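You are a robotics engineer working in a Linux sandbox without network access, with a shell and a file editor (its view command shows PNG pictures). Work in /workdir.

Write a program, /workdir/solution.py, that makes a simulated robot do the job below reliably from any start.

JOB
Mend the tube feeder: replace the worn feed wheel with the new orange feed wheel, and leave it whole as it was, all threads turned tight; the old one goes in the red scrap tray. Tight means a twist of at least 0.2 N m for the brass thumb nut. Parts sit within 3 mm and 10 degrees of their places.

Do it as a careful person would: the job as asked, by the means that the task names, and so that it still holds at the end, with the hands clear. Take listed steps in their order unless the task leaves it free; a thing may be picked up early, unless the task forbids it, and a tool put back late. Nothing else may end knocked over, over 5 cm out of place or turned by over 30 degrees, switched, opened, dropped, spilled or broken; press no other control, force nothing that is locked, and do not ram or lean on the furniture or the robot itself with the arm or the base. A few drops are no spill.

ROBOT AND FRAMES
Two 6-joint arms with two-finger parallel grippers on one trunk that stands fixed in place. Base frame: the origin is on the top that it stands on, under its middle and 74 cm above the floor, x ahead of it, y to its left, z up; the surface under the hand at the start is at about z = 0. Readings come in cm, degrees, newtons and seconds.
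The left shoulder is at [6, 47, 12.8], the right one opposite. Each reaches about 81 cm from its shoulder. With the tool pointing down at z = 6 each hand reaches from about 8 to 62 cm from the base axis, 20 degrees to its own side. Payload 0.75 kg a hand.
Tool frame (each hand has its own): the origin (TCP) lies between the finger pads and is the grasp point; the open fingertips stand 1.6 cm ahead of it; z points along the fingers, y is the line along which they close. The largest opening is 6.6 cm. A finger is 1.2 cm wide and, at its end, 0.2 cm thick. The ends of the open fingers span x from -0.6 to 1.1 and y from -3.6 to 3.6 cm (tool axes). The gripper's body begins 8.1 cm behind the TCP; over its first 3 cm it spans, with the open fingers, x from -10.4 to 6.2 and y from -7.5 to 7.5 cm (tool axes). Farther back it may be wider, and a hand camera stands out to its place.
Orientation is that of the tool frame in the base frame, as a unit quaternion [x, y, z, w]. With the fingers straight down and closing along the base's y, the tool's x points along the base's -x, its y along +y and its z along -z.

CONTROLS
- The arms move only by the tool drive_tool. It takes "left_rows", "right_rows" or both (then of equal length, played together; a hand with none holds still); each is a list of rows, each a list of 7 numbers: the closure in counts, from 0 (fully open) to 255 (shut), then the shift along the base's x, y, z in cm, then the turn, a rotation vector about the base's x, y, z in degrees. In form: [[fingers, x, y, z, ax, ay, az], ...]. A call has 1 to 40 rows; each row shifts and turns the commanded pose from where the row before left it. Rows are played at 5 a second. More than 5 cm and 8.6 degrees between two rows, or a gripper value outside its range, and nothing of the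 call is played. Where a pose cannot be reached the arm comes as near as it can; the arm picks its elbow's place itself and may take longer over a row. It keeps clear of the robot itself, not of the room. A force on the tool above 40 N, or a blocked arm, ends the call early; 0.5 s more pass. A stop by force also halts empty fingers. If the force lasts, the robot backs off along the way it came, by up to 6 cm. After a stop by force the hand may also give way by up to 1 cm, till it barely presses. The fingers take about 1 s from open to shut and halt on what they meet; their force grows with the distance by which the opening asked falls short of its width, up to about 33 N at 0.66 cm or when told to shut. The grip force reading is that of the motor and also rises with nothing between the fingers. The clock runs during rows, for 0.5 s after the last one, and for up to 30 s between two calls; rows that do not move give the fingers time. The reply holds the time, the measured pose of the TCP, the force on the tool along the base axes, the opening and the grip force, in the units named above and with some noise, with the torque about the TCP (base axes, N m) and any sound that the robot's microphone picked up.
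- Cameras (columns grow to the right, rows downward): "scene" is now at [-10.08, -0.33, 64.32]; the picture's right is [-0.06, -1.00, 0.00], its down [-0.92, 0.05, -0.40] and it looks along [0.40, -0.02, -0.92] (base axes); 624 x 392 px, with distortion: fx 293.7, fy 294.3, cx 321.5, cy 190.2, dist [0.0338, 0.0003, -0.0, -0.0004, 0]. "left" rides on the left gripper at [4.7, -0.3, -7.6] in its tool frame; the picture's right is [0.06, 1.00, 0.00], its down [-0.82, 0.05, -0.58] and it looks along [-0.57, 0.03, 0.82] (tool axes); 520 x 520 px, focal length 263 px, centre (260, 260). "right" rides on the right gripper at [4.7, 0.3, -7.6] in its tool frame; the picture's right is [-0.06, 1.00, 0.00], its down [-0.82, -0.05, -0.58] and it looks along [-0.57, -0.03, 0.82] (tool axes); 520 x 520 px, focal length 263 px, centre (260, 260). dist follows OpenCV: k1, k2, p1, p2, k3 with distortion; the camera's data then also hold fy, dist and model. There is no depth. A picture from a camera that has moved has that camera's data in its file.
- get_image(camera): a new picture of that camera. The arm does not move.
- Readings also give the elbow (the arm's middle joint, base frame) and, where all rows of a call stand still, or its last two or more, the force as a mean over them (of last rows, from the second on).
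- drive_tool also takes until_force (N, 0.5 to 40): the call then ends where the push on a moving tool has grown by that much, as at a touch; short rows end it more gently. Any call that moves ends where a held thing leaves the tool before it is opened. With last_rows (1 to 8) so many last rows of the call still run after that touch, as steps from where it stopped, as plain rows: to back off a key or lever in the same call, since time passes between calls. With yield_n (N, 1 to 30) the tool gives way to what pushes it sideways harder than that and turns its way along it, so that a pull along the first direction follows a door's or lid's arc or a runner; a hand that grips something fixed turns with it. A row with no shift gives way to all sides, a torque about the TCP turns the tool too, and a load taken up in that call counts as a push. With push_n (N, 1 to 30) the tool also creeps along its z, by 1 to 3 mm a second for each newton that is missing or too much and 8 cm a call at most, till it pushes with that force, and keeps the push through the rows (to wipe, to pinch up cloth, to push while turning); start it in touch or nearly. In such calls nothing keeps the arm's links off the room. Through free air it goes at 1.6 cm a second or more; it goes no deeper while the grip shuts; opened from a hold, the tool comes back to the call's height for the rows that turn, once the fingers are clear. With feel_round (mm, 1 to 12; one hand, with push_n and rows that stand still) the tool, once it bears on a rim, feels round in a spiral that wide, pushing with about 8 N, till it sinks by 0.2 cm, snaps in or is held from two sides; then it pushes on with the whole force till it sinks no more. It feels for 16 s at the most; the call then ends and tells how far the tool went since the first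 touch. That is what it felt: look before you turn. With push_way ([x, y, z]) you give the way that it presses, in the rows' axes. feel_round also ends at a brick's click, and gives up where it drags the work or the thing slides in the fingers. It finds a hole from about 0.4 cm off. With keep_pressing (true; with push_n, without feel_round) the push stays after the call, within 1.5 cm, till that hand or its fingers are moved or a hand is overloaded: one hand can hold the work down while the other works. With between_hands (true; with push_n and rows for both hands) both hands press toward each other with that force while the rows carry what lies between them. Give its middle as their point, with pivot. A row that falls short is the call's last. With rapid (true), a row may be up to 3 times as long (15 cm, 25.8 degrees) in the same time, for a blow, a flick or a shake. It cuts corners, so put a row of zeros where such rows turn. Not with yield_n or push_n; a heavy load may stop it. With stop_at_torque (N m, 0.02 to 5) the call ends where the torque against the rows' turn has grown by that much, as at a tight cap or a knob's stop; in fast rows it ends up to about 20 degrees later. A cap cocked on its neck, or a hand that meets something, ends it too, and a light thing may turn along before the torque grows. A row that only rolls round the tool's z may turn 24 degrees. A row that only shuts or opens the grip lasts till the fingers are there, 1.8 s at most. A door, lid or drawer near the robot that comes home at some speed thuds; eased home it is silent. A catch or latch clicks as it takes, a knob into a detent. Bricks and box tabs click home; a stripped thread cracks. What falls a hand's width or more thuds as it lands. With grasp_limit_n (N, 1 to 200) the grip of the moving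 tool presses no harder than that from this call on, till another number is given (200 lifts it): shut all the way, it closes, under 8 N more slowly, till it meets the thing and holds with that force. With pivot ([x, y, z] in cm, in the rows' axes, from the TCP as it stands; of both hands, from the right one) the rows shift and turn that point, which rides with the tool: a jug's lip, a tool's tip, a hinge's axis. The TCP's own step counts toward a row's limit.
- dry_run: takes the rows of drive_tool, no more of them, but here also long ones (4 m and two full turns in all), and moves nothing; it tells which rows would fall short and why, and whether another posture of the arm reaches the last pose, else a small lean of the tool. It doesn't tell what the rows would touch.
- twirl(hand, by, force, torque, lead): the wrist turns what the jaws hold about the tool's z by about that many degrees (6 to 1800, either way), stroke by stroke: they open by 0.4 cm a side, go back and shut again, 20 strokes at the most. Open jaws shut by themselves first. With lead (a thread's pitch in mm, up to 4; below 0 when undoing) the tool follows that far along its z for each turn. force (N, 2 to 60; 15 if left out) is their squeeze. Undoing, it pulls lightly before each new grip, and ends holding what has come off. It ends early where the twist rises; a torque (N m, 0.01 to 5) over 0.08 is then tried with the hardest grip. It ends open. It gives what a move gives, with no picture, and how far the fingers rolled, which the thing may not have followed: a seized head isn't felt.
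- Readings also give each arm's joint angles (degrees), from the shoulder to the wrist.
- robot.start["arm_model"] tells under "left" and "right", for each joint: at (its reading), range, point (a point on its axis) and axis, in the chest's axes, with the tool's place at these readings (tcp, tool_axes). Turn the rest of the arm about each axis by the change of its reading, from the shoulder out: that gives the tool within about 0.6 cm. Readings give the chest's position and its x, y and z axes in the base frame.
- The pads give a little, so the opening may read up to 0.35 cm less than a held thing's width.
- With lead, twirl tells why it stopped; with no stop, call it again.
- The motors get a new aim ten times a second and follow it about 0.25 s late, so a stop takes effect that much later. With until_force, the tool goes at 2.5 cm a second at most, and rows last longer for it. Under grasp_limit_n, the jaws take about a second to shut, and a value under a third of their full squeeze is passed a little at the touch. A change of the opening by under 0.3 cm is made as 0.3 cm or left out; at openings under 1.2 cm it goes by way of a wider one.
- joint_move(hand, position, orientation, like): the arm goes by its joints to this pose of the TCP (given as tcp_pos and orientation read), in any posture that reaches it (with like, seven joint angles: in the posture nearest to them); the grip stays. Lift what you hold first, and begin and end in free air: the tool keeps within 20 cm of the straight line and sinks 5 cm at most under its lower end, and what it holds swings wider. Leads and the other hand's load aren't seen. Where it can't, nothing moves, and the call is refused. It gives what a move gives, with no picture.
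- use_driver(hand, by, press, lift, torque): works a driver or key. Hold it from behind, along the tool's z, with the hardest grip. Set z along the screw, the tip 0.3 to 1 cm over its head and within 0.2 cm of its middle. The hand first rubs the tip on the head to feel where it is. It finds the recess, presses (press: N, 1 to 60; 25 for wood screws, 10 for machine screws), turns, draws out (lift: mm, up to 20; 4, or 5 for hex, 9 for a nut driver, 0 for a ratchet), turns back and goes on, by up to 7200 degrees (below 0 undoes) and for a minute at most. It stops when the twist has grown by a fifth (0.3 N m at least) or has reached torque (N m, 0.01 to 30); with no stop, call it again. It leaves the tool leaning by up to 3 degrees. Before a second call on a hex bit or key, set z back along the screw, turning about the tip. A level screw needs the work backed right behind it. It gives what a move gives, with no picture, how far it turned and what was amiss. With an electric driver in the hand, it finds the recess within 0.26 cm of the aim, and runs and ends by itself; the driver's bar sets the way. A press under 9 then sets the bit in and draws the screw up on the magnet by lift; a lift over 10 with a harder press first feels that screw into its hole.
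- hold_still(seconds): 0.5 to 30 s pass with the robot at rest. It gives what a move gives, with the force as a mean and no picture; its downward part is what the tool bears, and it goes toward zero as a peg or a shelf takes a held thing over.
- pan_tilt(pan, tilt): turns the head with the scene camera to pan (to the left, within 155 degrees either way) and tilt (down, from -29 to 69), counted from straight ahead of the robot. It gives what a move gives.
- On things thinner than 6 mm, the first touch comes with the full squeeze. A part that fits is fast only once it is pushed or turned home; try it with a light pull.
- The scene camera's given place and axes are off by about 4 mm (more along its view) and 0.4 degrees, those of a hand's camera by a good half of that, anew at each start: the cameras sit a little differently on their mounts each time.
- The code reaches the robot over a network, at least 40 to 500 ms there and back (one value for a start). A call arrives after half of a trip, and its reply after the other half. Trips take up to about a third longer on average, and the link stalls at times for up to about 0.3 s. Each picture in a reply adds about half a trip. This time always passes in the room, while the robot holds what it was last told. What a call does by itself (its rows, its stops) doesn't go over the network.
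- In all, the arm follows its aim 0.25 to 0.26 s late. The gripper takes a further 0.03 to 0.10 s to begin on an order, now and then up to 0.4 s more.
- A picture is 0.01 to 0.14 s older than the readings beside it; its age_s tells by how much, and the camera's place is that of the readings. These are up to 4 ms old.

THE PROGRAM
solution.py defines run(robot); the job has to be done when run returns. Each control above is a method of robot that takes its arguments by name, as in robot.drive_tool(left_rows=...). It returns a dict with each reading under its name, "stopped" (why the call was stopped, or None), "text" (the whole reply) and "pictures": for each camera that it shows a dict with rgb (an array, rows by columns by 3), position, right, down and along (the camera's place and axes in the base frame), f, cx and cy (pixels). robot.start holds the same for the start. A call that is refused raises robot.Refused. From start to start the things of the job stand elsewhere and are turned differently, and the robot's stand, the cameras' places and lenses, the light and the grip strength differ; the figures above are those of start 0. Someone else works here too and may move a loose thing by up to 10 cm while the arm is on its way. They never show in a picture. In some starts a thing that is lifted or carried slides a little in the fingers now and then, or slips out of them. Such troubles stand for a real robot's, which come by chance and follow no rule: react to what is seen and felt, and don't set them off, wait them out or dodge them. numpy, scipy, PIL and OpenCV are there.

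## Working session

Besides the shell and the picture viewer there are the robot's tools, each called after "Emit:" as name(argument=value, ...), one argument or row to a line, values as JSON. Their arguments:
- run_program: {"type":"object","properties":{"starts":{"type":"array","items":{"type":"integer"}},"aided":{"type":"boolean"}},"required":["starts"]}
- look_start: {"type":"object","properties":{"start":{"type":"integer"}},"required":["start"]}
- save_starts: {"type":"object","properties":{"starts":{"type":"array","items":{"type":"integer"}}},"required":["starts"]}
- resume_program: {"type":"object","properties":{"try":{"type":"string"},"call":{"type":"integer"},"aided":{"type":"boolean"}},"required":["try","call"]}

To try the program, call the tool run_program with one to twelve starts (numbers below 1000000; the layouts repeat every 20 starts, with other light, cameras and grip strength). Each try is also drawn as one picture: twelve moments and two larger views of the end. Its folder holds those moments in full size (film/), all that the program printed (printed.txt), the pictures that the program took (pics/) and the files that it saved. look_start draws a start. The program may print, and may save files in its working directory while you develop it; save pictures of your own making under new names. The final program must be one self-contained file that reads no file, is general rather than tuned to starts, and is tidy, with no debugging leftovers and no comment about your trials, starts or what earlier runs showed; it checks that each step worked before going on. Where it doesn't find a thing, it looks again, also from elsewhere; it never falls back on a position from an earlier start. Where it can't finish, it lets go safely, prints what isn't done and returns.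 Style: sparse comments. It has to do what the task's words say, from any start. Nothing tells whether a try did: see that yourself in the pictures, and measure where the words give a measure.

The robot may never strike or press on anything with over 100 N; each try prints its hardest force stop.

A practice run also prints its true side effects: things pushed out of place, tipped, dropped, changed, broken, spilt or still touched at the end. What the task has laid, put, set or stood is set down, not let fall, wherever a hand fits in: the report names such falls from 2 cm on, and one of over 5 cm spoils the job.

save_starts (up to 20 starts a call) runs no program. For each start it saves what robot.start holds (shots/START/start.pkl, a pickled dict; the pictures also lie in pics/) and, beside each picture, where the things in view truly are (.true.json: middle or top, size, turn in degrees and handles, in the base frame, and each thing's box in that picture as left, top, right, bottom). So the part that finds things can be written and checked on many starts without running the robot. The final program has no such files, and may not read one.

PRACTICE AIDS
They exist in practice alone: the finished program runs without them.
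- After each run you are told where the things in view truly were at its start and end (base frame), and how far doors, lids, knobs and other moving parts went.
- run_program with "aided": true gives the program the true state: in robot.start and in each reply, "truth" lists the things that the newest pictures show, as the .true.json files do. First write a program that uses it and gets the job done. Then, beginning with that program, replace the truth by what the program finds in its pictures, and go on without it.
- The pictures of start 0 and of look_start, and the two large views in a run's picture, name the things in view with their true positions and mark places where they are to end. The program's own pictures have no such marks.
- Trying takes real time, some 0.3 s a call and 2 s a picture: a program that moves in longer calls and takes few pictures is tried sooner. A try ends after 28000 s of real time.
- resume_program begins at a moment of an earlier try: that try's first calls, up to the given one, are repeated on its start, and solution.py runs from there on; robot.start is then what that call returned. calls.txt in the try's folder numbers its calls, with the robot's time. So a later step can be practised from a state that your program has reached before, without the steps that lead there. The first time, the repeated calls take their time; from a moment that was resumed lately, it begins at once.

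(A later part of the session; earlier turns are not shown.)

```bash
cd /workdir && ls -la . src dev runs && cat build.sh && cat src/10_vision.py
```

```text
.:
total 76
drwxr-xr-x 10 agent agent  4096 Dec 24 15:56 .
drwxr-xr-x 22 root  root   4096 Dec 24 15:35 ..
drwxr-xr-x  2 agent agent  4096 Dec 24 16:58 __pycache__
-rwxr-xr-x  1 agent agent    97 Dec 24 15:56 build.sh
drwxr-xr-x  2 agent agent  4096 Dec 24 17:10 dev
drwxr-xr-x  2 agent agent  4096 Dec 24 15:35 pics
drwxr-xr-x 19 agent agent  4096 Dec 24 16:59 runs
drwxr-xr-x 22 agent agent  4096 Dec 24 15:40 shots
-rw-r--r--  1 agent agent 31371 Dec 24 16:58 solution.py
drwxr-xr-x  2 agent agent  4096 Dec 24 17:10 src
drwxr-xr-x  3 agent agent  4096 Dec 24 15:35 start0
drwxr-xr-x  2 agent agent  4096 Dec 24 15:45 view

dev:
total 153032
drwxr-xr-x  2 agent agent     4096 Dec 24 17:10 .
drwxr-xr-x 10 agent agent     4096 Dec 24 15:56 ..
-rw-r--r--  1 agent agent      290 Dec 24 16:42 all_scenes.py
-rw-r--r--  1 agent agent     2493 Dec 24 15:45 ba0.py
-rw-r--r--  1 agent agent 78274875 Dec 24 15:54 ba1.pkl
-rw-r--r--  1 agent agent     3096 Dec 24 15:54 ba1.py
-rw-r--r--  1 agent agent 78306023 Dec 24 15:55 ba2.pkl
-rw-r--r--  1 agent agent     1722 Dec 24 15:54 ba2.py
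-rw-r--r--  1 agent agent     1471 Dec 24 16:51 cmd1.py
-rw-r--r--  1 agent agent      274 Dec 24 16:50 cmd2.py
-rw-r--r--  1 agent agent      930 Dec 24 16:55 cmd3.py
-rw-r--r--  1 agent agent      583 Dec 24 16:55 cmd4.py
-rw-r--r--  1 agent agent     1393 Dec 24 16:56 cmd5.py
-rw-r--r--  1 agent agent     1243 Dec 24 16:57 cmd6.py
-rw-r--r--  1 agent agent     1365 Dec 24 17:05 col1.py
-rw-r--r--  1 agent agent     1037 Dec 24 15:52 dv.py
-rw-r--r--  1 agent agent     1074 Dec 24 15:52 fing.py
-rw-r--r--  1 agent agent     2790 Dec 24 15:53 fing2.py
-rw-r--r--  1 agent agent     1947 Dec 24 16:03 fr1.py
-rw-r--r--  1 agent agent     1780 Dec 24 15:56 kin1.py
-rw-r--r--  1 agent agent     1815 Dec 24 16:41 parts1.py
-rw-r--r--  1 agent agent     1191 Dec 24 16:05 rec.py
-rw-r--r--  1 agent agent     2087 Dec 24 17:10 scene1.py
-rw-r--r--  1 agent agent     1845 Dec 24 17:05 shape1.py
-rw-r--r--  1 agent agent      932 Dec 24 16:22 show.py
-rw-r--r--  1 agent agent     4457 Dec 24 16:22 t_dis.py
-rw-r--r--  1 agent agent     1370 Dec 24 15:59 t_fric.py
-rw-r--r--  1 agent agent     5220 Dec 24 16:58 t_thr.py

runs:
total 76
drwxr-xr-x 19 agent agent 4096 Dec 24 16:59 .
drwxr-xr-x 10 agent agent 4096 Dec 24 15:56 ..
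drwxr-xr-x  4 agent agent 4096 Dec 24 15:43 002_start9
drwxr-xr-x  4 agent agent 4096 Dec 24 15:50 003_start16
drwxr-xr-x  4 agent agent 4096 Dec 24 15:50 003_start3
drwxr-xr-x  4 agent agent 4096 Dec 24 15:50 003_start9
drwxr-xr-x  4 agent agent 4096 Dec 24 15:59 004_start10
drwxr-xr-x  4 agent agent 4096 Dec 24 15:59 004_start9
drwxr-xr-x  4 agent agent 4096 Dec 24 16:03 005_start10
drwxr-xr-x  4 agent agent 4096 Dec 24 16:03 005_start9
drwxr-xr-x  4 agent agent 4096 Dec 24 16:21 006_start9
drwxr-xr-x  4 agent agent 4096 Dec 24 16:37 007_start9
drwxr-xr-x  4 agent agent 4096 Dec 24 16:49 008_start10
drwxr-xr-x  4 agent agent 4096 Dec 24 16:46 008_start8
drwxr-xr-x  4 agent agent 4096 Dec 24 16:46 008_start9
drwxr-xr-x  4 agent agent 4096 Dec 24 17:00 009_start0
drwxr-xr-x  4 agent agent 4096 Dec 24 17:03 009_start10
drwxr-xr-x  4 agent agent 4096 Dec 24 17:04 009_start14
drwxr-xr-x  4 agent agent 4096 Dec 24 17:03 009_start9

src:
total 48
drwxr-xr-x  2 agent agent  4096 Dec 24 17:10 .
drwxr-xr-x 10 agent agent  4096 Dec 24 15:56 ..
-rw-r--r--  1 agent agent 10350 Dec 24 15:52 10_vision.py
-rw-r--r--  1 agent agent  8868 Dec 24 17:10 20_models.py
-rw-r--r--  1 agent agent  3968 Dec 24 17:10 25_find.py
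-rw-r--r--  1 agent agent  1924 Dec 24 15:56 30_kin.py
-rw-r--r--  1 agent agent  7626 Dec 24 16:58 40_arm.py
#!/bin/bash
cd /workdir; cat src/[0-9]*.py "$@" > solution.py; python3 -m py_compile solution.py
import cv2
import numpy as np
from scipy.spatial.transform import Rotation

X, Y, Z = np.eye(3)
DOWN = np.diag([-1.0, 1.0, -1.0])
norm = np.linalg.norm


def turn(degrees):
    return Rotation.from_rotvec(np.radians(degrees)).as_matrix()


def turn_of(R):
    return np.degrees(Rotation.from_matrix(R).as_rotvec())


def pose(p=(0, 0, 0), R=np.eye(3)):
    T = np.eye(4)
    T[:3, :3], T[:3, 3] = R, p
    return T


def inv(T):
    return pose(-T[:3, :3].T @ T[:3, 3], T[:3, :3].T)


def apply(T, P):
    return np.asarray(P, float) @ T[:3, :3].T + T[:3, 3]


def wrap(angle, period=360.0):
    return (angle + period / 2) % period - period / 2


# ---------------------------------------------------------------- pictures and edge fitting

class Picture:
    def __init__(self, data):
        self.rgb = np.ascontiguousarray(data["rgb"][..., :3])
        self.soft = cv2.GaussianBlur(self.rgb.astype(np.float32), (0, 0), 0.7)
        self.f = np.array([data["f"], data.get("fy", data["f"])])
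        self.c = np.array([data["cx"], data["cy"]]) - 0.5
        self.k1 = data["dist"][0] if "dist" in data else 0.0
        u, _, v = np.linalg.svd(np.array([data["right"], data["down"], data["along"]]).T)
        self.given = pose(data["position"], u @ v)
        self.free = np.zeros(self.rgb.shape[:2], np.uint8)
        self.free[3:-3, 3:-3] = 1

    def pixels(self, Q):
        n = Q[..., :2] / np.maximum(Q[..., 2:], 0.3)
        return n * (1 + self.k1 * (n * n).sum(-1, keepdims=True)) * self.f + self.c

    def rays(self, uv):
        d = n = (np.asarray(uv, float) - self.c) / self.f
        for _ in range(4):
            n = d / (1 + self.k1 * (n * n).sum(-1, keepdims=True))
        return np.concatenate([n, np.ones_like(n[..., :1])], -1)

    def on_level(self, cam, uv, z):
        d = self.rays(uv) @ cam[:3, :3].T
        return cam[:3, 3] + d * (z - cam[2, 3]) / np.minimum(d[..., 2:], -1e-3)

    def shows(self, uv):
        h, w = self.free.shape
        u = np.clip(np.rint(uv[..., 0]), 0, w - 1).astype(int)
        v = np.clip(np.rint(uv[..., 1]), 0, h - 1).astype(int)
        return self.free[v, u] > 0

    def colours(self, uv):
        flat = uv.reshape(len(uv), -1, 2).astype(np.float32)
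        out = cv2.remap(self.soft, flat, None, cv2.INTER_LINEAR, borderMode=cv2.BORDER_REPLICATE)
        return out.reshape(uv.shape[:-1] + (3,))


def edge_rows(P, along, inward, tint):
    """One row an edge point: place, direction, the way into the face, the colour that grows that way."""
    P = np.atleast_2d(P)
    return np.hstack([np.broadcast_to(np.asarray(a, float), P.shape) for a in (P, along, inward, tint)])


def line(a, b, inward, tint, gap=0.3):
    a, b = np.asarray(a, float), np.asarray(b, float)
    n = max(1, int(norm(b - a) / gap))
    s = (np.arange(n)[:, None] + 0.5) / n
    return edge_rows(a + s * (b - a), (b - a) / norm(b - a), inward, tint)


def circle(centre, radius, tint, n=48):
    a = np.arange(n) * 2 * np.pi / n
    out = np.c_[np.cos(a), np.sin(a), 0 * a]
    return edge_rows(centre + radius * out, np.cross(Z, out), -out, tint)


def polygon(corners, tint, gap=0.3):
    corners = np.asarray(corners, float)
    return np.vstack([line(a, b, np.cross(Z, b - a) / norm(b - a), tint, gap)
                      for a, b in zip(corners, np.roll(corners, -1, 0))])


def hexagon(centre, radius, yaw=0.0):
    a = np.radians(yaw + 60 * np.arange(6))
    return centre + radius * np.c_[np.cos(a), np.sin(a), 0 * a]


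def rectangle(x, y, z):
    return [(x, y, z), (-x, y, z), (-x, -y, z), (x, -y, z)]


def flanks(a, b, radius, eye, tint, gap=0.3):
    """The two outlines of a cylinder from a to b."""
    a, b = np.asarray(a, float), np.asarray(b, float)
    axis = (b - a) / norm(b - a)
    v = eye - a - (eye - a) @ axis * axis
    c = min(radius / max(norm(v), 1e-6), 1.0)
    v = v / max(norm(v), 1e-6)
    outs = [c * v + s * np.sqrt(1 - c * c) * np.cross(axis, v) for s in (-1, 1)]
    return np.vstack([line(a + radius * o, b + radius * o, -o, tint, gap) for o in outs])


def hidden(P, eye, boxes=(), rods=()):
    """Which points lie behind boxes (low, high) or upright rods (x, y, radius, foot, top)."""
    d = eye - P
    d = d / norm(d, axis=1, keepdims=True)
    d[np.abs(d) < 1e-9] = 1e-9
    out = np.zeros(len(P), bool)
    for low, high in boxes:
        a, b = (np.add(low, 0.02) - P) / d, (np.subtract(high, 0.02) - P) / d
        out |= np.maximum(np.minimum(a, b).max(1), 0.03) < np.maximum(a, b).min(1)
    for x, y, radius, foot, top in rods:
        q = P[:, :2] - (x, y)
        a, b = (d[:, :2] ** 2).sum(1), (q * d[:, :2]).sum(1)
        root = np.sqrt(np.maximum(b * b - a * ((q * q).sum(1) - (radius - 0.02) ** 2), 0))
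        lo, hi = (foot + 0.02 - P[:, 2]) / d[:, 2], (top - 0.02 - P[:, 2]) / d[:, 2]
        enter = np.maximum(np.maximum((-b - root) / a, np.minimum(lo, hi)), 0.03)
        out |= enter < np.minimum((-b + root) / a, np.maximum(lo, hi))
    return out


def project_edges(pic, T, E):
    """The rows that show in the picture, with their pixels and inward normals; T is model to camera."""
    Q = apply(T, E[:, :3])
    uv = pic.pixels(Q)
    t = pic.pixels(apply(T, E[:, :3] + 0.01 * E[:, 3:6])) - uv
    w = pic.pixels(apply(T, E[:, :3] + 0.01 * E[:, 6:9])) - uv
    n = np.c_[-t[:, 1], t[:, 0]] / np.maximum(norm(t, axis=1, keepdims=True), 1e-9)
    n *= np.where((n * w).sum(1, keepdims=True) < 0, -1, 1)
    keep = (Q[:, 2] > 2) & pic.shows(uv)
    return E[keep], uv[keep], n[keep]


def edge_profiles(pic, E, uv, n, reach):
    s = np.arange(-reach - 2, reach + 3.0)
    t = np.c_[n[:, 1], -n[:, 0]]
    grid = uv[:, None, None] + s[:, None, None] * n[:, None, None] + np.array([-1.2, 0, 1.2])[:, None] * t[:, None, None]
    colour = pic.colours(grid).mean(2)
    slope = (colour[:, 2:] - colour[:, :-2]) / 2
    tinted = (slope * E[:, None, 9:]).sum(2)
    plain = ~E[:, 9:].any(1)
    tinted[plain] = norm(slope[plain], axis=2) / 1.73
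    return tinted


def match_edges(pic, E, uv, n, spread):
    """For each edge point, the offset along its normal to the best edge nearby, and its strength."""
    reach = int(2.5 * spread + 1.5)
    g = edge_profiles(pic, E, uv, n, reach)
    a, b, c = g[:, :-2], g[:, 1:-1], g[:, 2:]
    offset = np.arange(-reach, reach + 1) + np.clip((c - a) / np.maximum(2 * (2 * b - a - c), 1e-6), -0.5, 0.5)
    merit = np.where((b >= a) & (b >= c), np.maximum(b - 2, 0), 0) * np.exp(-0.5 * (offset / (1.5 * spread)) ** 2)
    i, k = np.arange(len(E)), merit.argmax(1)
    return offset[i, k], np.where(merit[i, k] > 0, np.minimum((b[i, k] - 2) / 8, 1), 0)


def fit_edges(pic, T, model, spreads=(4, 2.5, 1.5, 1, 0.7), slack=(2, 2, 2, 8, 8, 8), about=(0, 0, 0), prior=None):
    """Move a model (a function of the eye's place) onto the picture's edges.

    slack: how far it may shift (cm) and turn (degrees) from prior, in its own axes.
    Returns the model-to-camera pose, the share of edge points that fit, and their number.
    """
    centre = pose(about)
    prior = T if prior is None else prior
    stiff = np.diag(1 / np.square(slack))
    share, count = 0.0, 0
    for spread in spreads:
        E, uv, n = project_edges(pic, T, model(inv(T)[:3, 3]))
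        if len(E) < 8:
            return T, 0.0, 0
        offset, strength = match_edges(pic, E, uv, n, spread)
        goal = uv + n * offset[:, None]
        moves = [pose(0.01 * a) for a in np.eye(3)] + [centre @ pose(R=turn(0.01 * a)) @ inv(centre) for a in np.eye(3)]
        J = np.array([((pic.pixels(apply(T @ m, E[:, :3])) - uv) * n).sum(1) for m in moves]).T / 0.01
        for _ in range(3):
            r = ((goal - pic.pixels(apply(T, E[:, :3]))) * n).sum(1)
            w = 0.3 * strength / (1 + (r / spread) ** 2) ** 2 / spread ** 2
            D = inv(prior @ centre) @ T @ centre
            away = np.r_[D[:3, 3], turn_of(D[:3, :3])]
            step = np.linalg.solve(J.T @ (J * w[:, None]) + stiff, J.T @ (w * r) - stiff @ away)
            T = T @ centre @ pose(step[:3], turn(step[3:])) @ inv(centre)
        r = ((goal - pic.pixels(apply(T, E[:, :3]))) * n).sum(1)
        count = float((np.minimum(2 * strength, 1) * np.exp(-0.5 * (r / 0.8) ** 2)).sum())
        share = count / len(E)
    return T, share, count


def search_edges(pic, T, model, reach=44, rolls=(-9, -6, -3, 0, 3, 6, 9), scales=(0.94, 1, 1.06), keep=5):
    """Likely model-to-camera poses, from sliding the model's edges over the picture."""
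    small = cv2.resize(cv2.GaussianBlur(pic.soft, (0, 0), 1.0), None, fx=0.5, fy=0.5, interpolation=cv2.INTER_AREA)
    gx, gy = (cv2.Sobel(small, cv2.CV_32F, *d, scale=1 / 8) for d in ((1, 0), (0, 1)))
    free = cv2.resize(pic.free, small.shape[1::-1], interpolation=cv2.INTER_NEAREST)
    m = reach // 2
    maps = {}

    def response(tint, way):
        if (tint, way) not in maps:
            a = way * np.pi / 6
            along, across = ((gx * c + gy * s) @ np.float32(tint)
                             for c, s in ((np.cos(a), np.sin(a)), (-np.sin(a), np.cos(a))))
            g = np.clip((along - np.abs(across) - 1) / 8, 0, 1).astype(np.float32) * free
            g = cv2.GaussianBlur(cv2.dilate(g, np.ones((3, 3), np.uint8)), (0, 0), 0.8)
            maps[tint, way] = np.pad(g - cv2.blur(g, (21, 21)), 2 * m)
        return maps[tint, way]

    E = model(inv(T)[:3, 3])
    E = E[E[:, 9:].any(1)]
    E = project_edges(pic, T, E)[0]
    if len(E) < 8:
        return []
    middle = apply(T, E[:, :3]).mean(0)
    found = []
    for roll in rolls:
        for scale in scales:
            S = pose(middle * (scale - 1)) @ pose(R=turn(roll * middle / norm(middle))) @ T
            rows, uv, n = project_edges(pic, S, E)
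            total = np.zeros((2 * m + 1, 2 * m + 1), np.float32)
            ways = np.rint(np.arctan2(n[:, 1], n[:, 0]) * 6 / np.pi).astype(int) % 12
            for row, (u, v), way in zip(rows, np.rint((uv - 0.5) / 2).astype(int) + m, ways):
                total += response(tuple(row[9:]), way)[v:v + 2 * m + 1, u:u + 2 * m + 1]
            v, u = np.unravel_index(total.argmax(), total.shape)
            a, b = middle / norm(middle), pic.rays(pic.pixels(middle) + 2.0 * np.array([u - m, v - m]))
            found.append((total[v, u], pose(R=turn(np.degrees(np.cross(a, b / norm(b))))) @ S))
    return [S for _, S in sorted(found, key=lambda x: -x[0])[:keep]]
```

```bash
cd /workdir && cat src/20_models.py src/25_find.py
```

```text
# ---------------------------------------------------------------- shapes (cm)

BRIGHT, DARK, PLAIN = (0.33, 0.33, 0.33), (-0.33, -0.33, -0.33), (0, 0, 0)
METAL, BLACK = (0.7, 0.15, 0.15), (0, -0.5, -0.5)
ORANGE, BRASS, RED = (0.8, 0, -0.8), (0.5, 0.3, -0.8), (0.6, -0.4, -0.4)

FINGER = np.array([(0.91, 0.02, 1.64), (-0.08, 0.0, 1.55), (-2.6, 0.7, -5.3), (1.95, 2.6, -3.85)])
FINGER_HULLS = ([(0.91, 0, 1.66), (-0.1, 0, 1.58), (-2.8, 0.7, -5.8), (-2.2, 0.6, -6.6), (2.1, 0.8, -4.0), (2.1, 3.0, -4.6), (-2.5, 3, -6)],
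                [(2.15, 0.7, -3.7), (2.15, 3.9, -3.7), (2.6, 0.7, -4.6), (2.6, 3.9, -4.6), (-2.8, 0.7, -6.0), (-2.8, 6, -6.0), (-2.8, 0.7, -7), (1.5, 0.7, -7), (1.5, 6, -6.5)])


def finger_edges(width):
    rows = []
    for side in (1, -1):
        near, far, knee, heel = (FINGER + (0, width / 2, 0)) * (1, side, 1)
        rows += [line(near + 0.1 * (far - near), near + 0.9 * (far - near), side * Y, DARK, 0.12),
                 line(far + 0.03 * (knee - far), far + 0.8 * (knee - far), side * Y, DARK, 0.2),
                 line(near + 0.03 * (heel - near), near + 0.7 * (heel - near), -X, DARK, 0.17)]
    return np.vstack(rows)


def mask_out(pic, T, points, margin):
    hull = cv2.convexHull(np.clip(pic.pixels(apply(T, points)), -4000, 4000).astype(np.int32))
    cv2.fillConvexPoly(pic.free, hull, 0)
    cv2.polylines(pic.free, [hull], True, 0, 2 * margin)


def mask_fingers(pic, mount, width):
    for side in (1, -1):
        for hull in FINGER_HULLS:
            mask_out(pic, inv(mount), (np.array(hull) + (0, width / 2, 0)) * (1, side, 1), 4)


# The feeder's frame: origin on the table under its middle, y along the bridge, the motor toward +x.
POST, SHAFT, DECK = 8.0, 2.3, 5.0
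BODY = [((-4.15, -9.66, 4.6), (4.15, 9.66, DECK)), ((-4, -9.5, 0), (4, 9.5, 4.7)), ((4, -6.4, 0.5), (11, -2.6, 4.3)),
        ((2.9, -0.38, 5), (4.1, 0.38, 6.3)), ((-4.1, -0.38, 5), (-2.9, 0.38, 6.3))]


def feeder_edges(eye, good, parts):
    """good: the y of the wheel that stays; parts: the loose parts that are on the feeder."""
    rows = [polygon(rectangle(4.153, 9.665, DECK), METAL), flanks((6, -4.5, 2.37), (9.5, -4.5, 2.37), 2.08, eye, BLACK),
            circle((0, good, 7.6), 2.2, ORANGE), flanks((0, good, 7.7), (0, good, 9.1), 1.0, eye, DARK, 0.15)]
    corners = np.array(rectangle(4.51, 11.81, 0.0))
    for a, b in zip(corners, np.roll(corners, -1, 0)):
        inward = np.cross(Z, b - a) / norm(b - a)
        rows.append(line(a, b, Z, BLACK) if (eye - a) @ inward < 0 else line(a + 0.77 * Z, b + 0.77 * Z, inward, BLACK))
    rows += [polygon(hexagon(np.array(p), 0.63), BRIGHT, 0.2) for p in rectangle(3.61, 10.91, 1.19)]
    boxes, rods = list(BODY), [(0, good, 2.17, 5.6, 7.6), (0, good, 1.0, 7.6, 9.2)]
    for s in (1, -1):
        rows += [flanks((3.5 * s - 0.5, 0, 6.54), (3.5 * s + 0.5, 0, 6.54), 0.44, eye, BRASS, 0.2),
                 flanks((0, POST * s, 5.2), (0, POST * s, 9.2), 0.79, eye, PLAIN)]
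        rods.append((0, POST * s, 0.78, DECK, 9.3))
    for part in parts:
        x, y, z = part.home
        if part.shape is BRIDGE:
            boxes.append(((-1.37, -9.46, 9.3), (1.37, 9.46, 10.3)))
            if not part.handled:
                rows.append(polygon(rectangle(1.366, 9.462, 10.3), PLAIN))
        elif part.shape is NUT:
            rows += [circle((x, y, z + 1), 1.352, BRASS), circle((x, y, z + 1), 0.493, DARK, 20)]
            rods += [(x, y, 1.35, z - 0.3, z + 1), (x, y, 0.8, z - 1, z - 0.3)]
        else:
            rods.append((x, y, part.shape.radius - 0.03, z - part.shape.half[2], z + part.shape.half[2]))
    E = np.vstack(rows)
    return E[~hidden(E[:, :3], eye, boxes, rods)]


def drum(eye, radius, foot, top, tint, rim=None, n=48):
    """The outline of a cylinder along z and the rim of the end that faces the eye."""
    rows = [flanks(foot * Z, top * Z, radius, eye, tint, 0.15)]
    for z, facing in ((top, eye[2] > top), (foot, eye[2] < foot)):
        E = circle(z * Z, rim or radius, tint, n)
        near = ((eye - E[:, :3]) * E[:, 6:9]).sum(1) < 0
        if facing:
            E[near, 9:] = 0
        rows.append(E if facing else E[near])
    return np.vstack(rows)


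def nut_edges(eye):
    E = [drum(eye, 1.39, -0.3, 1.0, BRASS, 1.36), drum(eye, 0.75, -1.0, -0.3, BRASS, n=24)]
    if abs(eye[2]) > 1:
        E.append(circle(np.sign(eye[2]) * Z, 0.493, DARK, 24))
    E = np.vstack(E)
    return E[~hidden(E[:, :3], eye, rods=[(0, 0, 1.35, -0.3, 1.0), (0, 0, 0.75, -1.0, -0.2)])]


def spacer_edges(eye):
    E = [drum(eye, 1.0, -0.8, 0.8, DARK, 0.98, 40)]
    if abs(eye[2]) > 0.8:
        E.append(circle(np.sign(eye[2]) * 0.8 * Z, 0.5, PLAIN, 20))
    return np.vstack(E)


def wheel_edges(eye, tint=ORANGE, bore=True):
    face = np.sign(eye[2]) * Z
    E = [drum(eye, 2.2, -1.0, 1.0, tint, 2.18, 64)]
    if abs(eye[2]) > 1:
        E.append(circle(face, 1.2, (0, 0.3, 0.7), 40))
        if bore:
            E.append(polygon(hexagon(face, 0.77, 30), DARK, 0.12))
    return np.vstack(E)


def worn_edges(eye):
    return wheel_edges(eye, BLACK, False)


def bridge_edges(eye):
    corners = np.array(rectangle(1.38, 9.48, 0.5))
    rows = [polygon(corners, PLAIN, 0.25)] + [circle((0, y, 0.5), 0.55, PLAIN, 24) for y in (-POST, -SHAFT, SHAFT, POST)]
    return np.vstack(rows)


def tray_edges(eye):
    corners = np.array(rectangle(5.5, 6.5, 1.5))
    sides = [(a, b, np.cross(Z, b - a) / norm(b - a)) for a, b in zip(corners, np.roll(corners, -1, 0))]
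    return np.vstack([line(0.9 * a + 0.1 * b, 0.1 * a + 0.9 * b, inward, RED) for a, b, inward in sides])


# The leaflet's frame: origin in the middle of its lower edge, y along that edge; it leans toward +x.
SHEET = np.array([(0, 21, 0), (0, -21, 0), (13.4, -21, 26.5), (13.4, 21, 26.5)])


def leaflet_edges(eye):
    middle = SHEET.mean(0)
    return np.vstack([line(a, b, (middle - (a + b) / 2) / 15, BRIGHT, 0.6) for a, b in zip(SHEET, np.roll(SHEET, -1, 0))])


def ramp(value, low, high):
    return np.clip((value - low) / (high - low), 0, 1)


# How well a pixel suits a thing, from its log colour against the table's: redder, yellower, lighter.
COLOURS = {
    "table": lambda r, y, l: ramp(abs(r), 0.2, 0.12) * ramp(abs(y), 0.14, 0.07),
    "other": lambda r, y, l: np.maximum(ramp(abs(r), 0.1, 0.18), ramp(abs(y), 0.07, 0.14)),
    "orange": lambda r, y, l: ramp(r, 0.3, 0.5) * ramp(y, 0.14, 0.28) * ramp(y - r, 0.3, 0.1) * ramp(r + l, -0.1, 0.1),
    "brown": lambda r, y, l: ramp(r, 0.2, 0.35) * ramp(y, 0.03, 0.12) * ramp(y - r, 0.1, -0.05) * ramp(r + l, 0.35, 0.1),
    "brass": lambda r, y, l: ramp(r, 0.1, 0.2) * ramp(y - 0.6 * r + 0.5 * np.maximum(l - 0.2, 0), 0.05, 0.25),
    "red": lambda r, y, l: ramp(r, 0.4, 0.65) * ramp(y - 0.2 * r, 0.1, 0),
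    "black": lambda r, y, l: ramp(l, -0.25, -0.55) * ramp(r, 0.05, 0.13) * ramp(r, 0.55, 0.4) * ramp(abs(y), 0.25, 0.15),
    "pale": lambda r, y, l: ramp(r, 0.08, 0.17) * ramp(r, 0.55, 0.4) * ramp(abs(y), 0.25, 0.15) * ramp(l, -0.5, -0.2),
}


def outline(half, radius, z, gap):
    """Points round a rectangle with rounded corners, about gap apart."""
    points = []
    for k, corner in enumerate(rectangle(*half[:2], z)):
        a = np.radians(90 * k + np.linspace(0, 90, int(radius / gap * 1.6) + 2))
        points.append(corner + radius * np.c_[np.cos(a), np.sin(a), 0 * a])
    points = np.vstack(points)
    return np.vstack([np.linspace(a, b, int(np.ceil(norm(b - a) / gap - 1e-6)), endpoint=False)
                      for a, b in zip(points, np.roll(points, -1, 0))])


class Shape:
    """An upright prism with rounded corners. hold: how far over its middle the TCP takes it; pin: the top of its pin."""

    def __init__(self, edges, colour, half, radius, face, period=0, hold=0.0, pin=0.0):
        self.edges, self.colour, self.half, self.radius = edges, colour, np.array(half, float), radius
        self.period, self.hold, self.pin = period, hold, pin
        self.width = 2 * (half[0] + radius)
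        gap = 0.6 + 0.12 * half[1]
        self.face = outline(np.maximum(self.half - face, 0), max(radius - face, 0), half[2], gap)
        self.ring = outline(half, radius + 0.5 + 0.5 * half[2], 0, 1.3 * gap)
        self.hull = np.vstack([outline(half, radius, z, 1.2) for z in (-half[2], half[2])])


NUT = Shape(nut_edges, "brass", (0, 0, 1), 1.4, 0.45, hold=1.25, pin=11.2)
BRIDGE = Shape(bridge_edges, "pale", (1.4, 9.5, 0.5), 0, 0.5, period=180, hold=1.25, pin=11.2)
SPACER = Shape(spacer_edges, "black", (0, 0, 0.8), 1.0, 0.35, hold=1.1, pin=10.4)
WORN = Shape(worn_edges, "brown", (0, 0, 1), 2.2, 0.5, hold=1.0, pin=10.4)
WHEEL = Shape(wheel_edges, "orange", (0, 0, 1), 2.2, 0.5, period=60, hold=1.0, pin=10.4)
TRAY = Shape(tray_edges, "red", (4.5, 5.5, 1.5), 1.0, 0.7, period=180)
FEEDER = Shape(None, "other", (4.15, 9.66, 2.5), 0, 0.6, period=180)
FEEDER.ring = outline((4.5, 11.8), 1.5, -1, 2.0)


# ---------------------------------------------------------------- finding things on the table

def grid(xs, ys, step, z):
    x, y = np.meshgrid(np.arange(*xs, step), np.arange(*ys, step))
    return np.c_[x.ravel(), y.ravel(), np.full(x.size, z)]


def level(T, z=None):
    """The nearest upright pose."""
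    return pose((*T[:2, 3], T[2, 3] if z is None else z), turn(yaw_of(T) * Z))


def tilt_of(T):
    return np.degrees(np.arccos(min(abs(T[2, 2]), 1.0)))


class View:
    """A picture with the camera's best known pose, and its colours against the table's."""

    BENCH = (-8, 52), (-44, 44)

    def __init__(self, pic, cam):
        self.pic, self.cam = pic, cam
        logs = np.log(pic.soft + 8)
        tones = np.dstack([logs[..., 0] - logs[..., 1], logs[..., 1] - logs[..., 2], logs[..., 1]])
        samples, seen = self.sample(tones, grid(*self.BENCH, 1.0, 0))
        samples = samples[seen]
        teal = samples[samples[:, 0] < np.percentile(samples[:, 0], 20) + 0.08] if len(samples) else tones[0]
        self.tones = np.moveaxis(tones - np.median(teal, 0), 2, 0)

    def sample(self, image, P):
        Q = apply(inv(self.cam), P)
        uv = self.pic.pixels(Q)
        u, v = (np.clip(np.rint(uv[..., i]), 0, image.shape[1 - i] - 1).astype(int) for i in (0, 1))
        return image[v, u], (self.pic.free[v, u] > 0) & (Q[..., 2] > 2)

    def mean(self, colour, P, unseen=0.0):
        """How well each row of points suits a colour; rows that hardly show get unseen."""
        values, seen = self.sample(COLOURS[colour](*self.tones), P)
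        return np.where(seen.mean(-1) > 0.35, (values * seen).sum(-1) / np.maximum(seen.sum(-1), 1), unseen)

    def hide(self, points, margin=1):
        if (apply(inv(self.cam), points)[:, 2] > 0).any():
            mask_out(self.pic, inv(self.cam), points, margin)

    def scan(self, shape, places, keep=3):
        """The likeliest poses of an upright thing among these places, as (score, pose)."""
        inner = shape.face if shape.half[1] == 0 else shape.face[::4] * (0.5, 0.1, 1)
        places = places[self.mean(shape.colour, places[:, None] + inner) > 0.3]
        yaws = np.arange(0, 180, 5.0) if shape.half[1] else [0.0]
        scores = np.zeros((len(places), len(yaws)))
        for k, yaw in enumerate(yaws):
            face, ring = (places[:, None] + points @ turn(yaw * Z).T for points in (shape.face, shape.ring))
            scores[:, k] = self.mean(shape.colour, face) * self.mean("table", ring, 0.5)
        found = []
        while len(found) < keep and scores.size and scores.max() > 0.2:
            i, k = np.unravel_index(scores.argmax(), scores.shape)
            near = norm(places - places[i], axis=1) < shape.width * 0.7
            peak = near & (scores[:, k] > scores[i, k] - 0.04)
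            found.append((scores[i, k], pose(places[peak].mean(0), turn(yaws[k] * Z))))
            scores[near] = 0
        return found

    def fit(self, edges, T, slack, spreads=(4, 2.5, 1.5, 1, 0.7), about=(0, 0, 0)):
        T, share, count = fit_edges(self.pic, inv(self.cam) @ T, edges, spreads, slack, about)
        return self.cam @ T, share, count

    def leaflet(self):
        up = SHEET[3] - SHEET[0]
        inside = np.array([(0, y, 0) + s * up for y in (-20, -10, 0, 10, 20) for s in (0.03, 0.3, 0.6)])
        outside = np.array([(-1.5, y, 0) for y in np.linspace(-20, 20, 9)] + [(1, y, 2) for y in (-22.5, -22.5, 22.5, 22.5)])
        places, best = grid((10, 75), (-45, 45), 1.0, 0), (0, None)
        for yaw in range(-45, 46, 3):
            a, b = (places[:, None] + points @ turn(yaw * Z).T for points in (inside, outside))
            scores = self.mean("pale", a) * self.mean("table", b)
            if scores.max() > best[0]:
                best = scores.max(), pose(places[scores.argmax()], turn(yaw * Z))
        if best[0] < 0.45:
            return None
        return level(self.fit(leaflet_edges, best[1], (1.5, 1.5, 0.2, 0.5, 0.5, 3))[0], 0)
```

```bash
cd /workdir && cat src/30_kin.py src/40_arm.py; cat dev/rec.py
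```

```text
# ---------------------------------------------------------------- arm geometry

def gap_between(A, B):
    """The shift (cm) and turn (degrees) in base axes that take pose A to pose B."""
    return np.r_[B[:3, 3] - A[:3, 3], turn_of(B[:3, :3] @ A[:3, :3].T)]


def moved(T, gap):
    return pose(T[:3, 3] + gap[:3], turn(gap[3:]) @ T[:3, :3])


class Chain:
    def __init__(self, start, side):
        model = start["arm_model"][side]
        self.used = [i for i, (low, high) in enumerate(model["range"]) if high > low]
        self.at, self.limits, self.points, axes = (
            np.array(model[key], float)[self.used] for key in ("at", "range", "point", "axis"))
        self.axes = axes / norm(axes, axis=1, keepdims=True)
        self.chest = pose(start["chest position"])
        u, _, v = np.linalg.svd(np.array(model["tool_axes"]).T)
        self.tool = pose(model["tcp"], u @ v)
        self.shoulder = apply(self.chest, self.points[1])

    def forward(self, q):
        """The tool's pose and its change for a degree of each joint."""
        T, axes, points = self.chest, [], []
        for axis, point, R in zip(self.axes, self.points, turn(self.axes * (q - self.at)[:, None])):
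            axes.append(T[:3, :3] @ axis)
            points.append(apply(T, point))
            T = T @ pose(point - R @ point, R)
        T = T @ self.tool
        return T, np.vstack([np.radians(np.cross(axes, T[:3, 3] - np.array(points))).T, np.array(axes).T])

    def solve(self, goal, q):
        """The joint angles near q for a pose, and whether they reach it."""
        q = np.array(q, float)
        for _ in range(40):
            T, J = self.forward(q)
            gap = gap_between(T, goal)
            if norm(gap) < 1e-3:
                return q, True
            step = np.linalg.solve(J.T @ J + 1e-5 * np.eye(6), J.T @ gap)
            q += step * min(1, 20 / np.abs(step).max())
        return q, False


# ---------------------------------------------------------------- one arm

class Trouble(Exception):
    """A step can't be done."""


class Lost(Trouble):
    """The held part has left the fingers."""


def upright(p, yaw):
    return pose(p, turn(yaw * Z) @ DOWN)


def yaw_of(T):
    return np.degrees(np.arctan2(-T[0, 1], T[1, 1]))


def raised(T, by):
    return pose(by * Z) @ T


def counts(width):
    return int(round(np.interp(width, (0, 1.0, 1.9, 3.0, 4.0, 5.0, 6.6), (255, 220, 180, 140, 100, 60, 0))))


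class Arm:
    """Moves by true poses: joint offsets are learnt from pictures, sag and friction are fed forward."""

    PLAY = np.array([0.24, 0.62, 0.38, 0.08, 0.04, 0.22])
    SWING = 160

    def __init__(self, robot, side):
        self.robot, self.side = robot, side
        self.sign = 1 if side == "left" else -1
        self.chain = Chain(robot.start, side)
        self.grip = 0
        self.error = np.zeros(12)
        self.local = np.square([0.3, 0.3, 0.2, 0.4, 0.4, 0.4])
        self.doubt = np.diag(np.r_[np.square([1.5, 0.6, 0.8, 3, 3, 3]), self.local])
        self.mount = None
        self.take(robot.start)
        self.last_seen = self.read
        self.slack, self.sag = np.zeros(6), np.array([0, -0.5, -0.75, 0, 0, 0])
        self.aim = self.chain.forward(self.q + self.sag)[0]
        if norm(turn_of(self.aim[:3, :3] @ DOWN.T)) < 3:
            self.aim[:3, :3] = DOWN
        self.sag = self.chain.solve(self.aim, self.q)[0] - self.q

    def take(self, reply):
        side = self.side
        self.read = pose(reply[side + "_tcp_pos"], Rotation.from_quat(reply[side + "_orientation"]).as_matrix())
        self.q = self.chain.solve(self.read, np.array(reply[side + "_joint angles"])[self.chain.used])[0]
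        self.width = reply[side + "_gripper_width"]
        self.push = reply[side + "_force"][2]
        self.twist = -float(np.dot(reply[side + "_torque"], self.read[:3, 2]))

    def true_at(self, q):
        return moved(self.chain.forward(q + self.error[:6])[0], self.error[6:])

    @property
    def tool(self):
        return self.true_at(self.q)

    def bearing(self, p):
        return np.degrees(np.arctan2(*(p - self.chain.shoulder)[1::-1]))

    def heading(self, T):
        """The tool's yaw, counted within the wrist's range."""
        middle = self.bearing(T[:3, 3])
        return middle + wrap(yaw_of(T) - middle)

    @property
    def yaw(self):
        return self.heading(self.tool)

    def joints_for(self, T, near):
        q, ok = self.chain.solve(moved(T, -self.error[6:]), near + self.error[:6])
        q = q - self.error[:6]
        return q, ok and bool(((q > self.chain.limits[:, 0] + 1) & (q < self.chain.limits[:, 1] - 1)).all())

    def learn(self, seen, noise):
        """Take in a tool pose seen in a picture."""
        step = gap_between(self.last_seen, self.read)
        travel = norm(step[:3]) + norm(step[3:]) / 20
        self.last_seen = self.read
        self.doubt[6:, 6:] += np.diag(self.local) * min(0.002 + travel / 100, 0.3)
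        H = np.hstack([self.chain.forward(self.q)[1], np.eye(6)])
        K = self.doubt @ H.T @ np.linalg.inv(H @ self.doubt @ H.T + np.diag(np.square(noise)))
        start = self.error.copy()
        for _ in range(3):
            self.error = start + K @ (gap_between(self.tool, seen) + H @ (self.error - start))
        self.doubt = self.doubt - K @ H @ self.doubt

    def send(self, rows, free=False, **options):
        """Play rows and keep track of the commanded pose; returns why they were cut short, if they were."""
        before, stopped = self.q, None
        for i in range(0, len(rows), 40):
            part = [[int(row[0]), *map(float, row[1:])] for row in rows[i:i + 40]]
            reply = self.robot.drive_tool(**{self.side + "_rows": part}, **options)
            self.take(reply)
            self.grip = part[-1][0]
            for row in part:
                self.aim = moved(self.aim, np.array(row[1:]))
            stopped = reply["stopped"] or ("out of reach" if "out of reach" in reply["text"] else None)
            if stopped:
                self.aim = self.chain.forward(self.q + self.sag)[0]
                break
        lag, step = self.chain.solve(self.aim, self.q)[0] - self.q, self.q - before
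        self.slack = np.clip(lag - self.sag, -self.PLAY, self.PLAY)
        if free and not stopped:
            self.slack += 0.7 * (np.sign(self.slack) * self.PLAY - self.slack) * (step * np.sign(self.slack) > 0.1)
            self.sag = lag - self.slack
        if stopped and "left the tool" in stopped:
            raise Lost("it slipped out of the fingers")
        return stopped

    def jaw_rows(self, width):
        return [[counts(width), 0, 0, 0, 0, 0, 0]]

    def roll_rows(self, width, by, rise=0.0):
        """Rows that turn the wrist's last joint alone."""
        n = int(abs(by) / 23.5) + 1
        return [[counts(width), *(-self.aim[:3, 2] * rise / n), *(-self.aim[:3, 2] * by / n)]] * n

    def rise_rows(self, width, by):
        n = int(abs(by) / 0.5) + 1
        return [[counts(width), *(-self.aim[:3, 2] * by / n), 0, 0, 0]] * n

    def jaws(self, width):
        self.send(self.jaw_rows(width) * 2)

    def between(self, A, B, step):
        spin = self.heading(B) - self.heading(A)
        gap = gap_between(moved(A, np.r_[0, 0, 0, spin * Z]), B)
        n = int(max(norm(gap[:3]) / step, (abs(spin) + norm(gap[3:])) / 7.5)) + 1
        return [moved(moved(A, np.r_[0, 0, 0, spin * s * Z]), gap * s) for s in np.arange(1, n + 1) / n]

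    def rows_to(self, goals, step=2.5):
        """Rows along straight lines through true poses."""
        path, q = [], self.q
        for A, B in zip([self.tool] + goals, goals):
            for T in self.between(A, B, step):
                q, ok = self.joints_for(T, q)
                if not ok:
                    raise Trouble(f"the {self.side} arm can't reach {B[:3, 3].round(1)}")
                path.append(q)
        q, slack, T, rows = self.q, self.slack, self.aim, []
        for i, goal in enumerate(path):
            ahead = path[min(i + 2, len(path) - 1)] - q
            slack = slack + (np.sign(ahead) * self.PLAY - slack) * np.clip(np.abs(ahead) / 0.06, 0, 1)
            N = self.chain.forward(goal + self.sag + slack)[0]
            gap = gap_between(T, N)
            parts = int(max(norm(gap[:3]) / 4.8, norm(gap[3:]) / 8.4)) + 1
            rows += [[self.grip, *(gap / parts)]] * parts
            q, T = goal, N
        return rows + [[self.grip, 0, 0, 0, 0, 0, 0]]

    def glide(self, *goals, step=2.5, free=True):
        stopped = self.send(self.rows_to(list(goals), step), free)
        if stopped:
            raise Trouble(f"the {self.side} arm was stopped: {stopped}")

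    def settle(self, goal, near=0.06, height=0.15, tries=6, free=True):
        for _ in range(tries):
            gap = gap_between(self.tool, goal)
            if norm(gap[:2]) < near and abs(gap[2]) < height and norm(gap[3:]) < 0.8:
                return True
            self.glide(raised(goal, -gap[2]) if abs(gap[2]) < 0.7 * height else goal, step=0.8, free=free)
        return False

    def picture(self):
        pic = Picture(self.robot.get_image(camera=self.side)["pictures"][self.side])
        if self.mount is None:
            given = inv(self.read) @ pic.given
            T, share, _ = fit_edges(pic, inv(given), lambda eye: finger_edges(self.width), (8, 5, 3, 2, 1, 0.7),
                                    (0.2, 0.2, 0.25, 0.15, 0.15, 0.15), given[:3, 3])
            self.mount = inv(T)
        mask_fingers(pic, self.mount, self.width)
        return pic

import pickle, json, time
class Rec:
    """Dev wrapper: logs every call."""
    def __init__(self, robot):
        self._r=robot; self.start=robot.start; self.Refused=robot.Refused; self.log=[]; self.f=open('log.txt','w'); self.truth=robot.start.get('truth')
    def say(self,*a):
        with np.printoptions(precision=2,suppress=True,linewidth=200): print(f'[{len(self.log)}]',*a,file=self.f,flush=True)
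    def __getattr__(self,name):
        fn=getattr(self._r,name)
        def call(**k):
            o=fn(**k); self.log.append((name,k,{a:b for a,b in o.items() if a!='pictures'},{c:{a:b for a,b in p.items() if a!='rgb'} for c,p in o.get('pictures',{}).items()}))
            if o.get('truth'): self.truth=o['truth']
            if o.get('stopped'): self.say(name,'STOPPED',o['stopped'])
            return o
        return call
    def save(self): pickle.dump(self.log,open('log.pkl','wb'))
def extra(o): return ' | '.join(l for l in o['text'].split('\n') if not l.startswith(('left_','right_','chest','head','time_s')))
def things(truth): return [(t['name'],t.get('centre'),t.get('yaw'),t.get('tilt')) for t in truth or [] if t['name'] not in ('leaflet','scrap','red scrap tray')]
```

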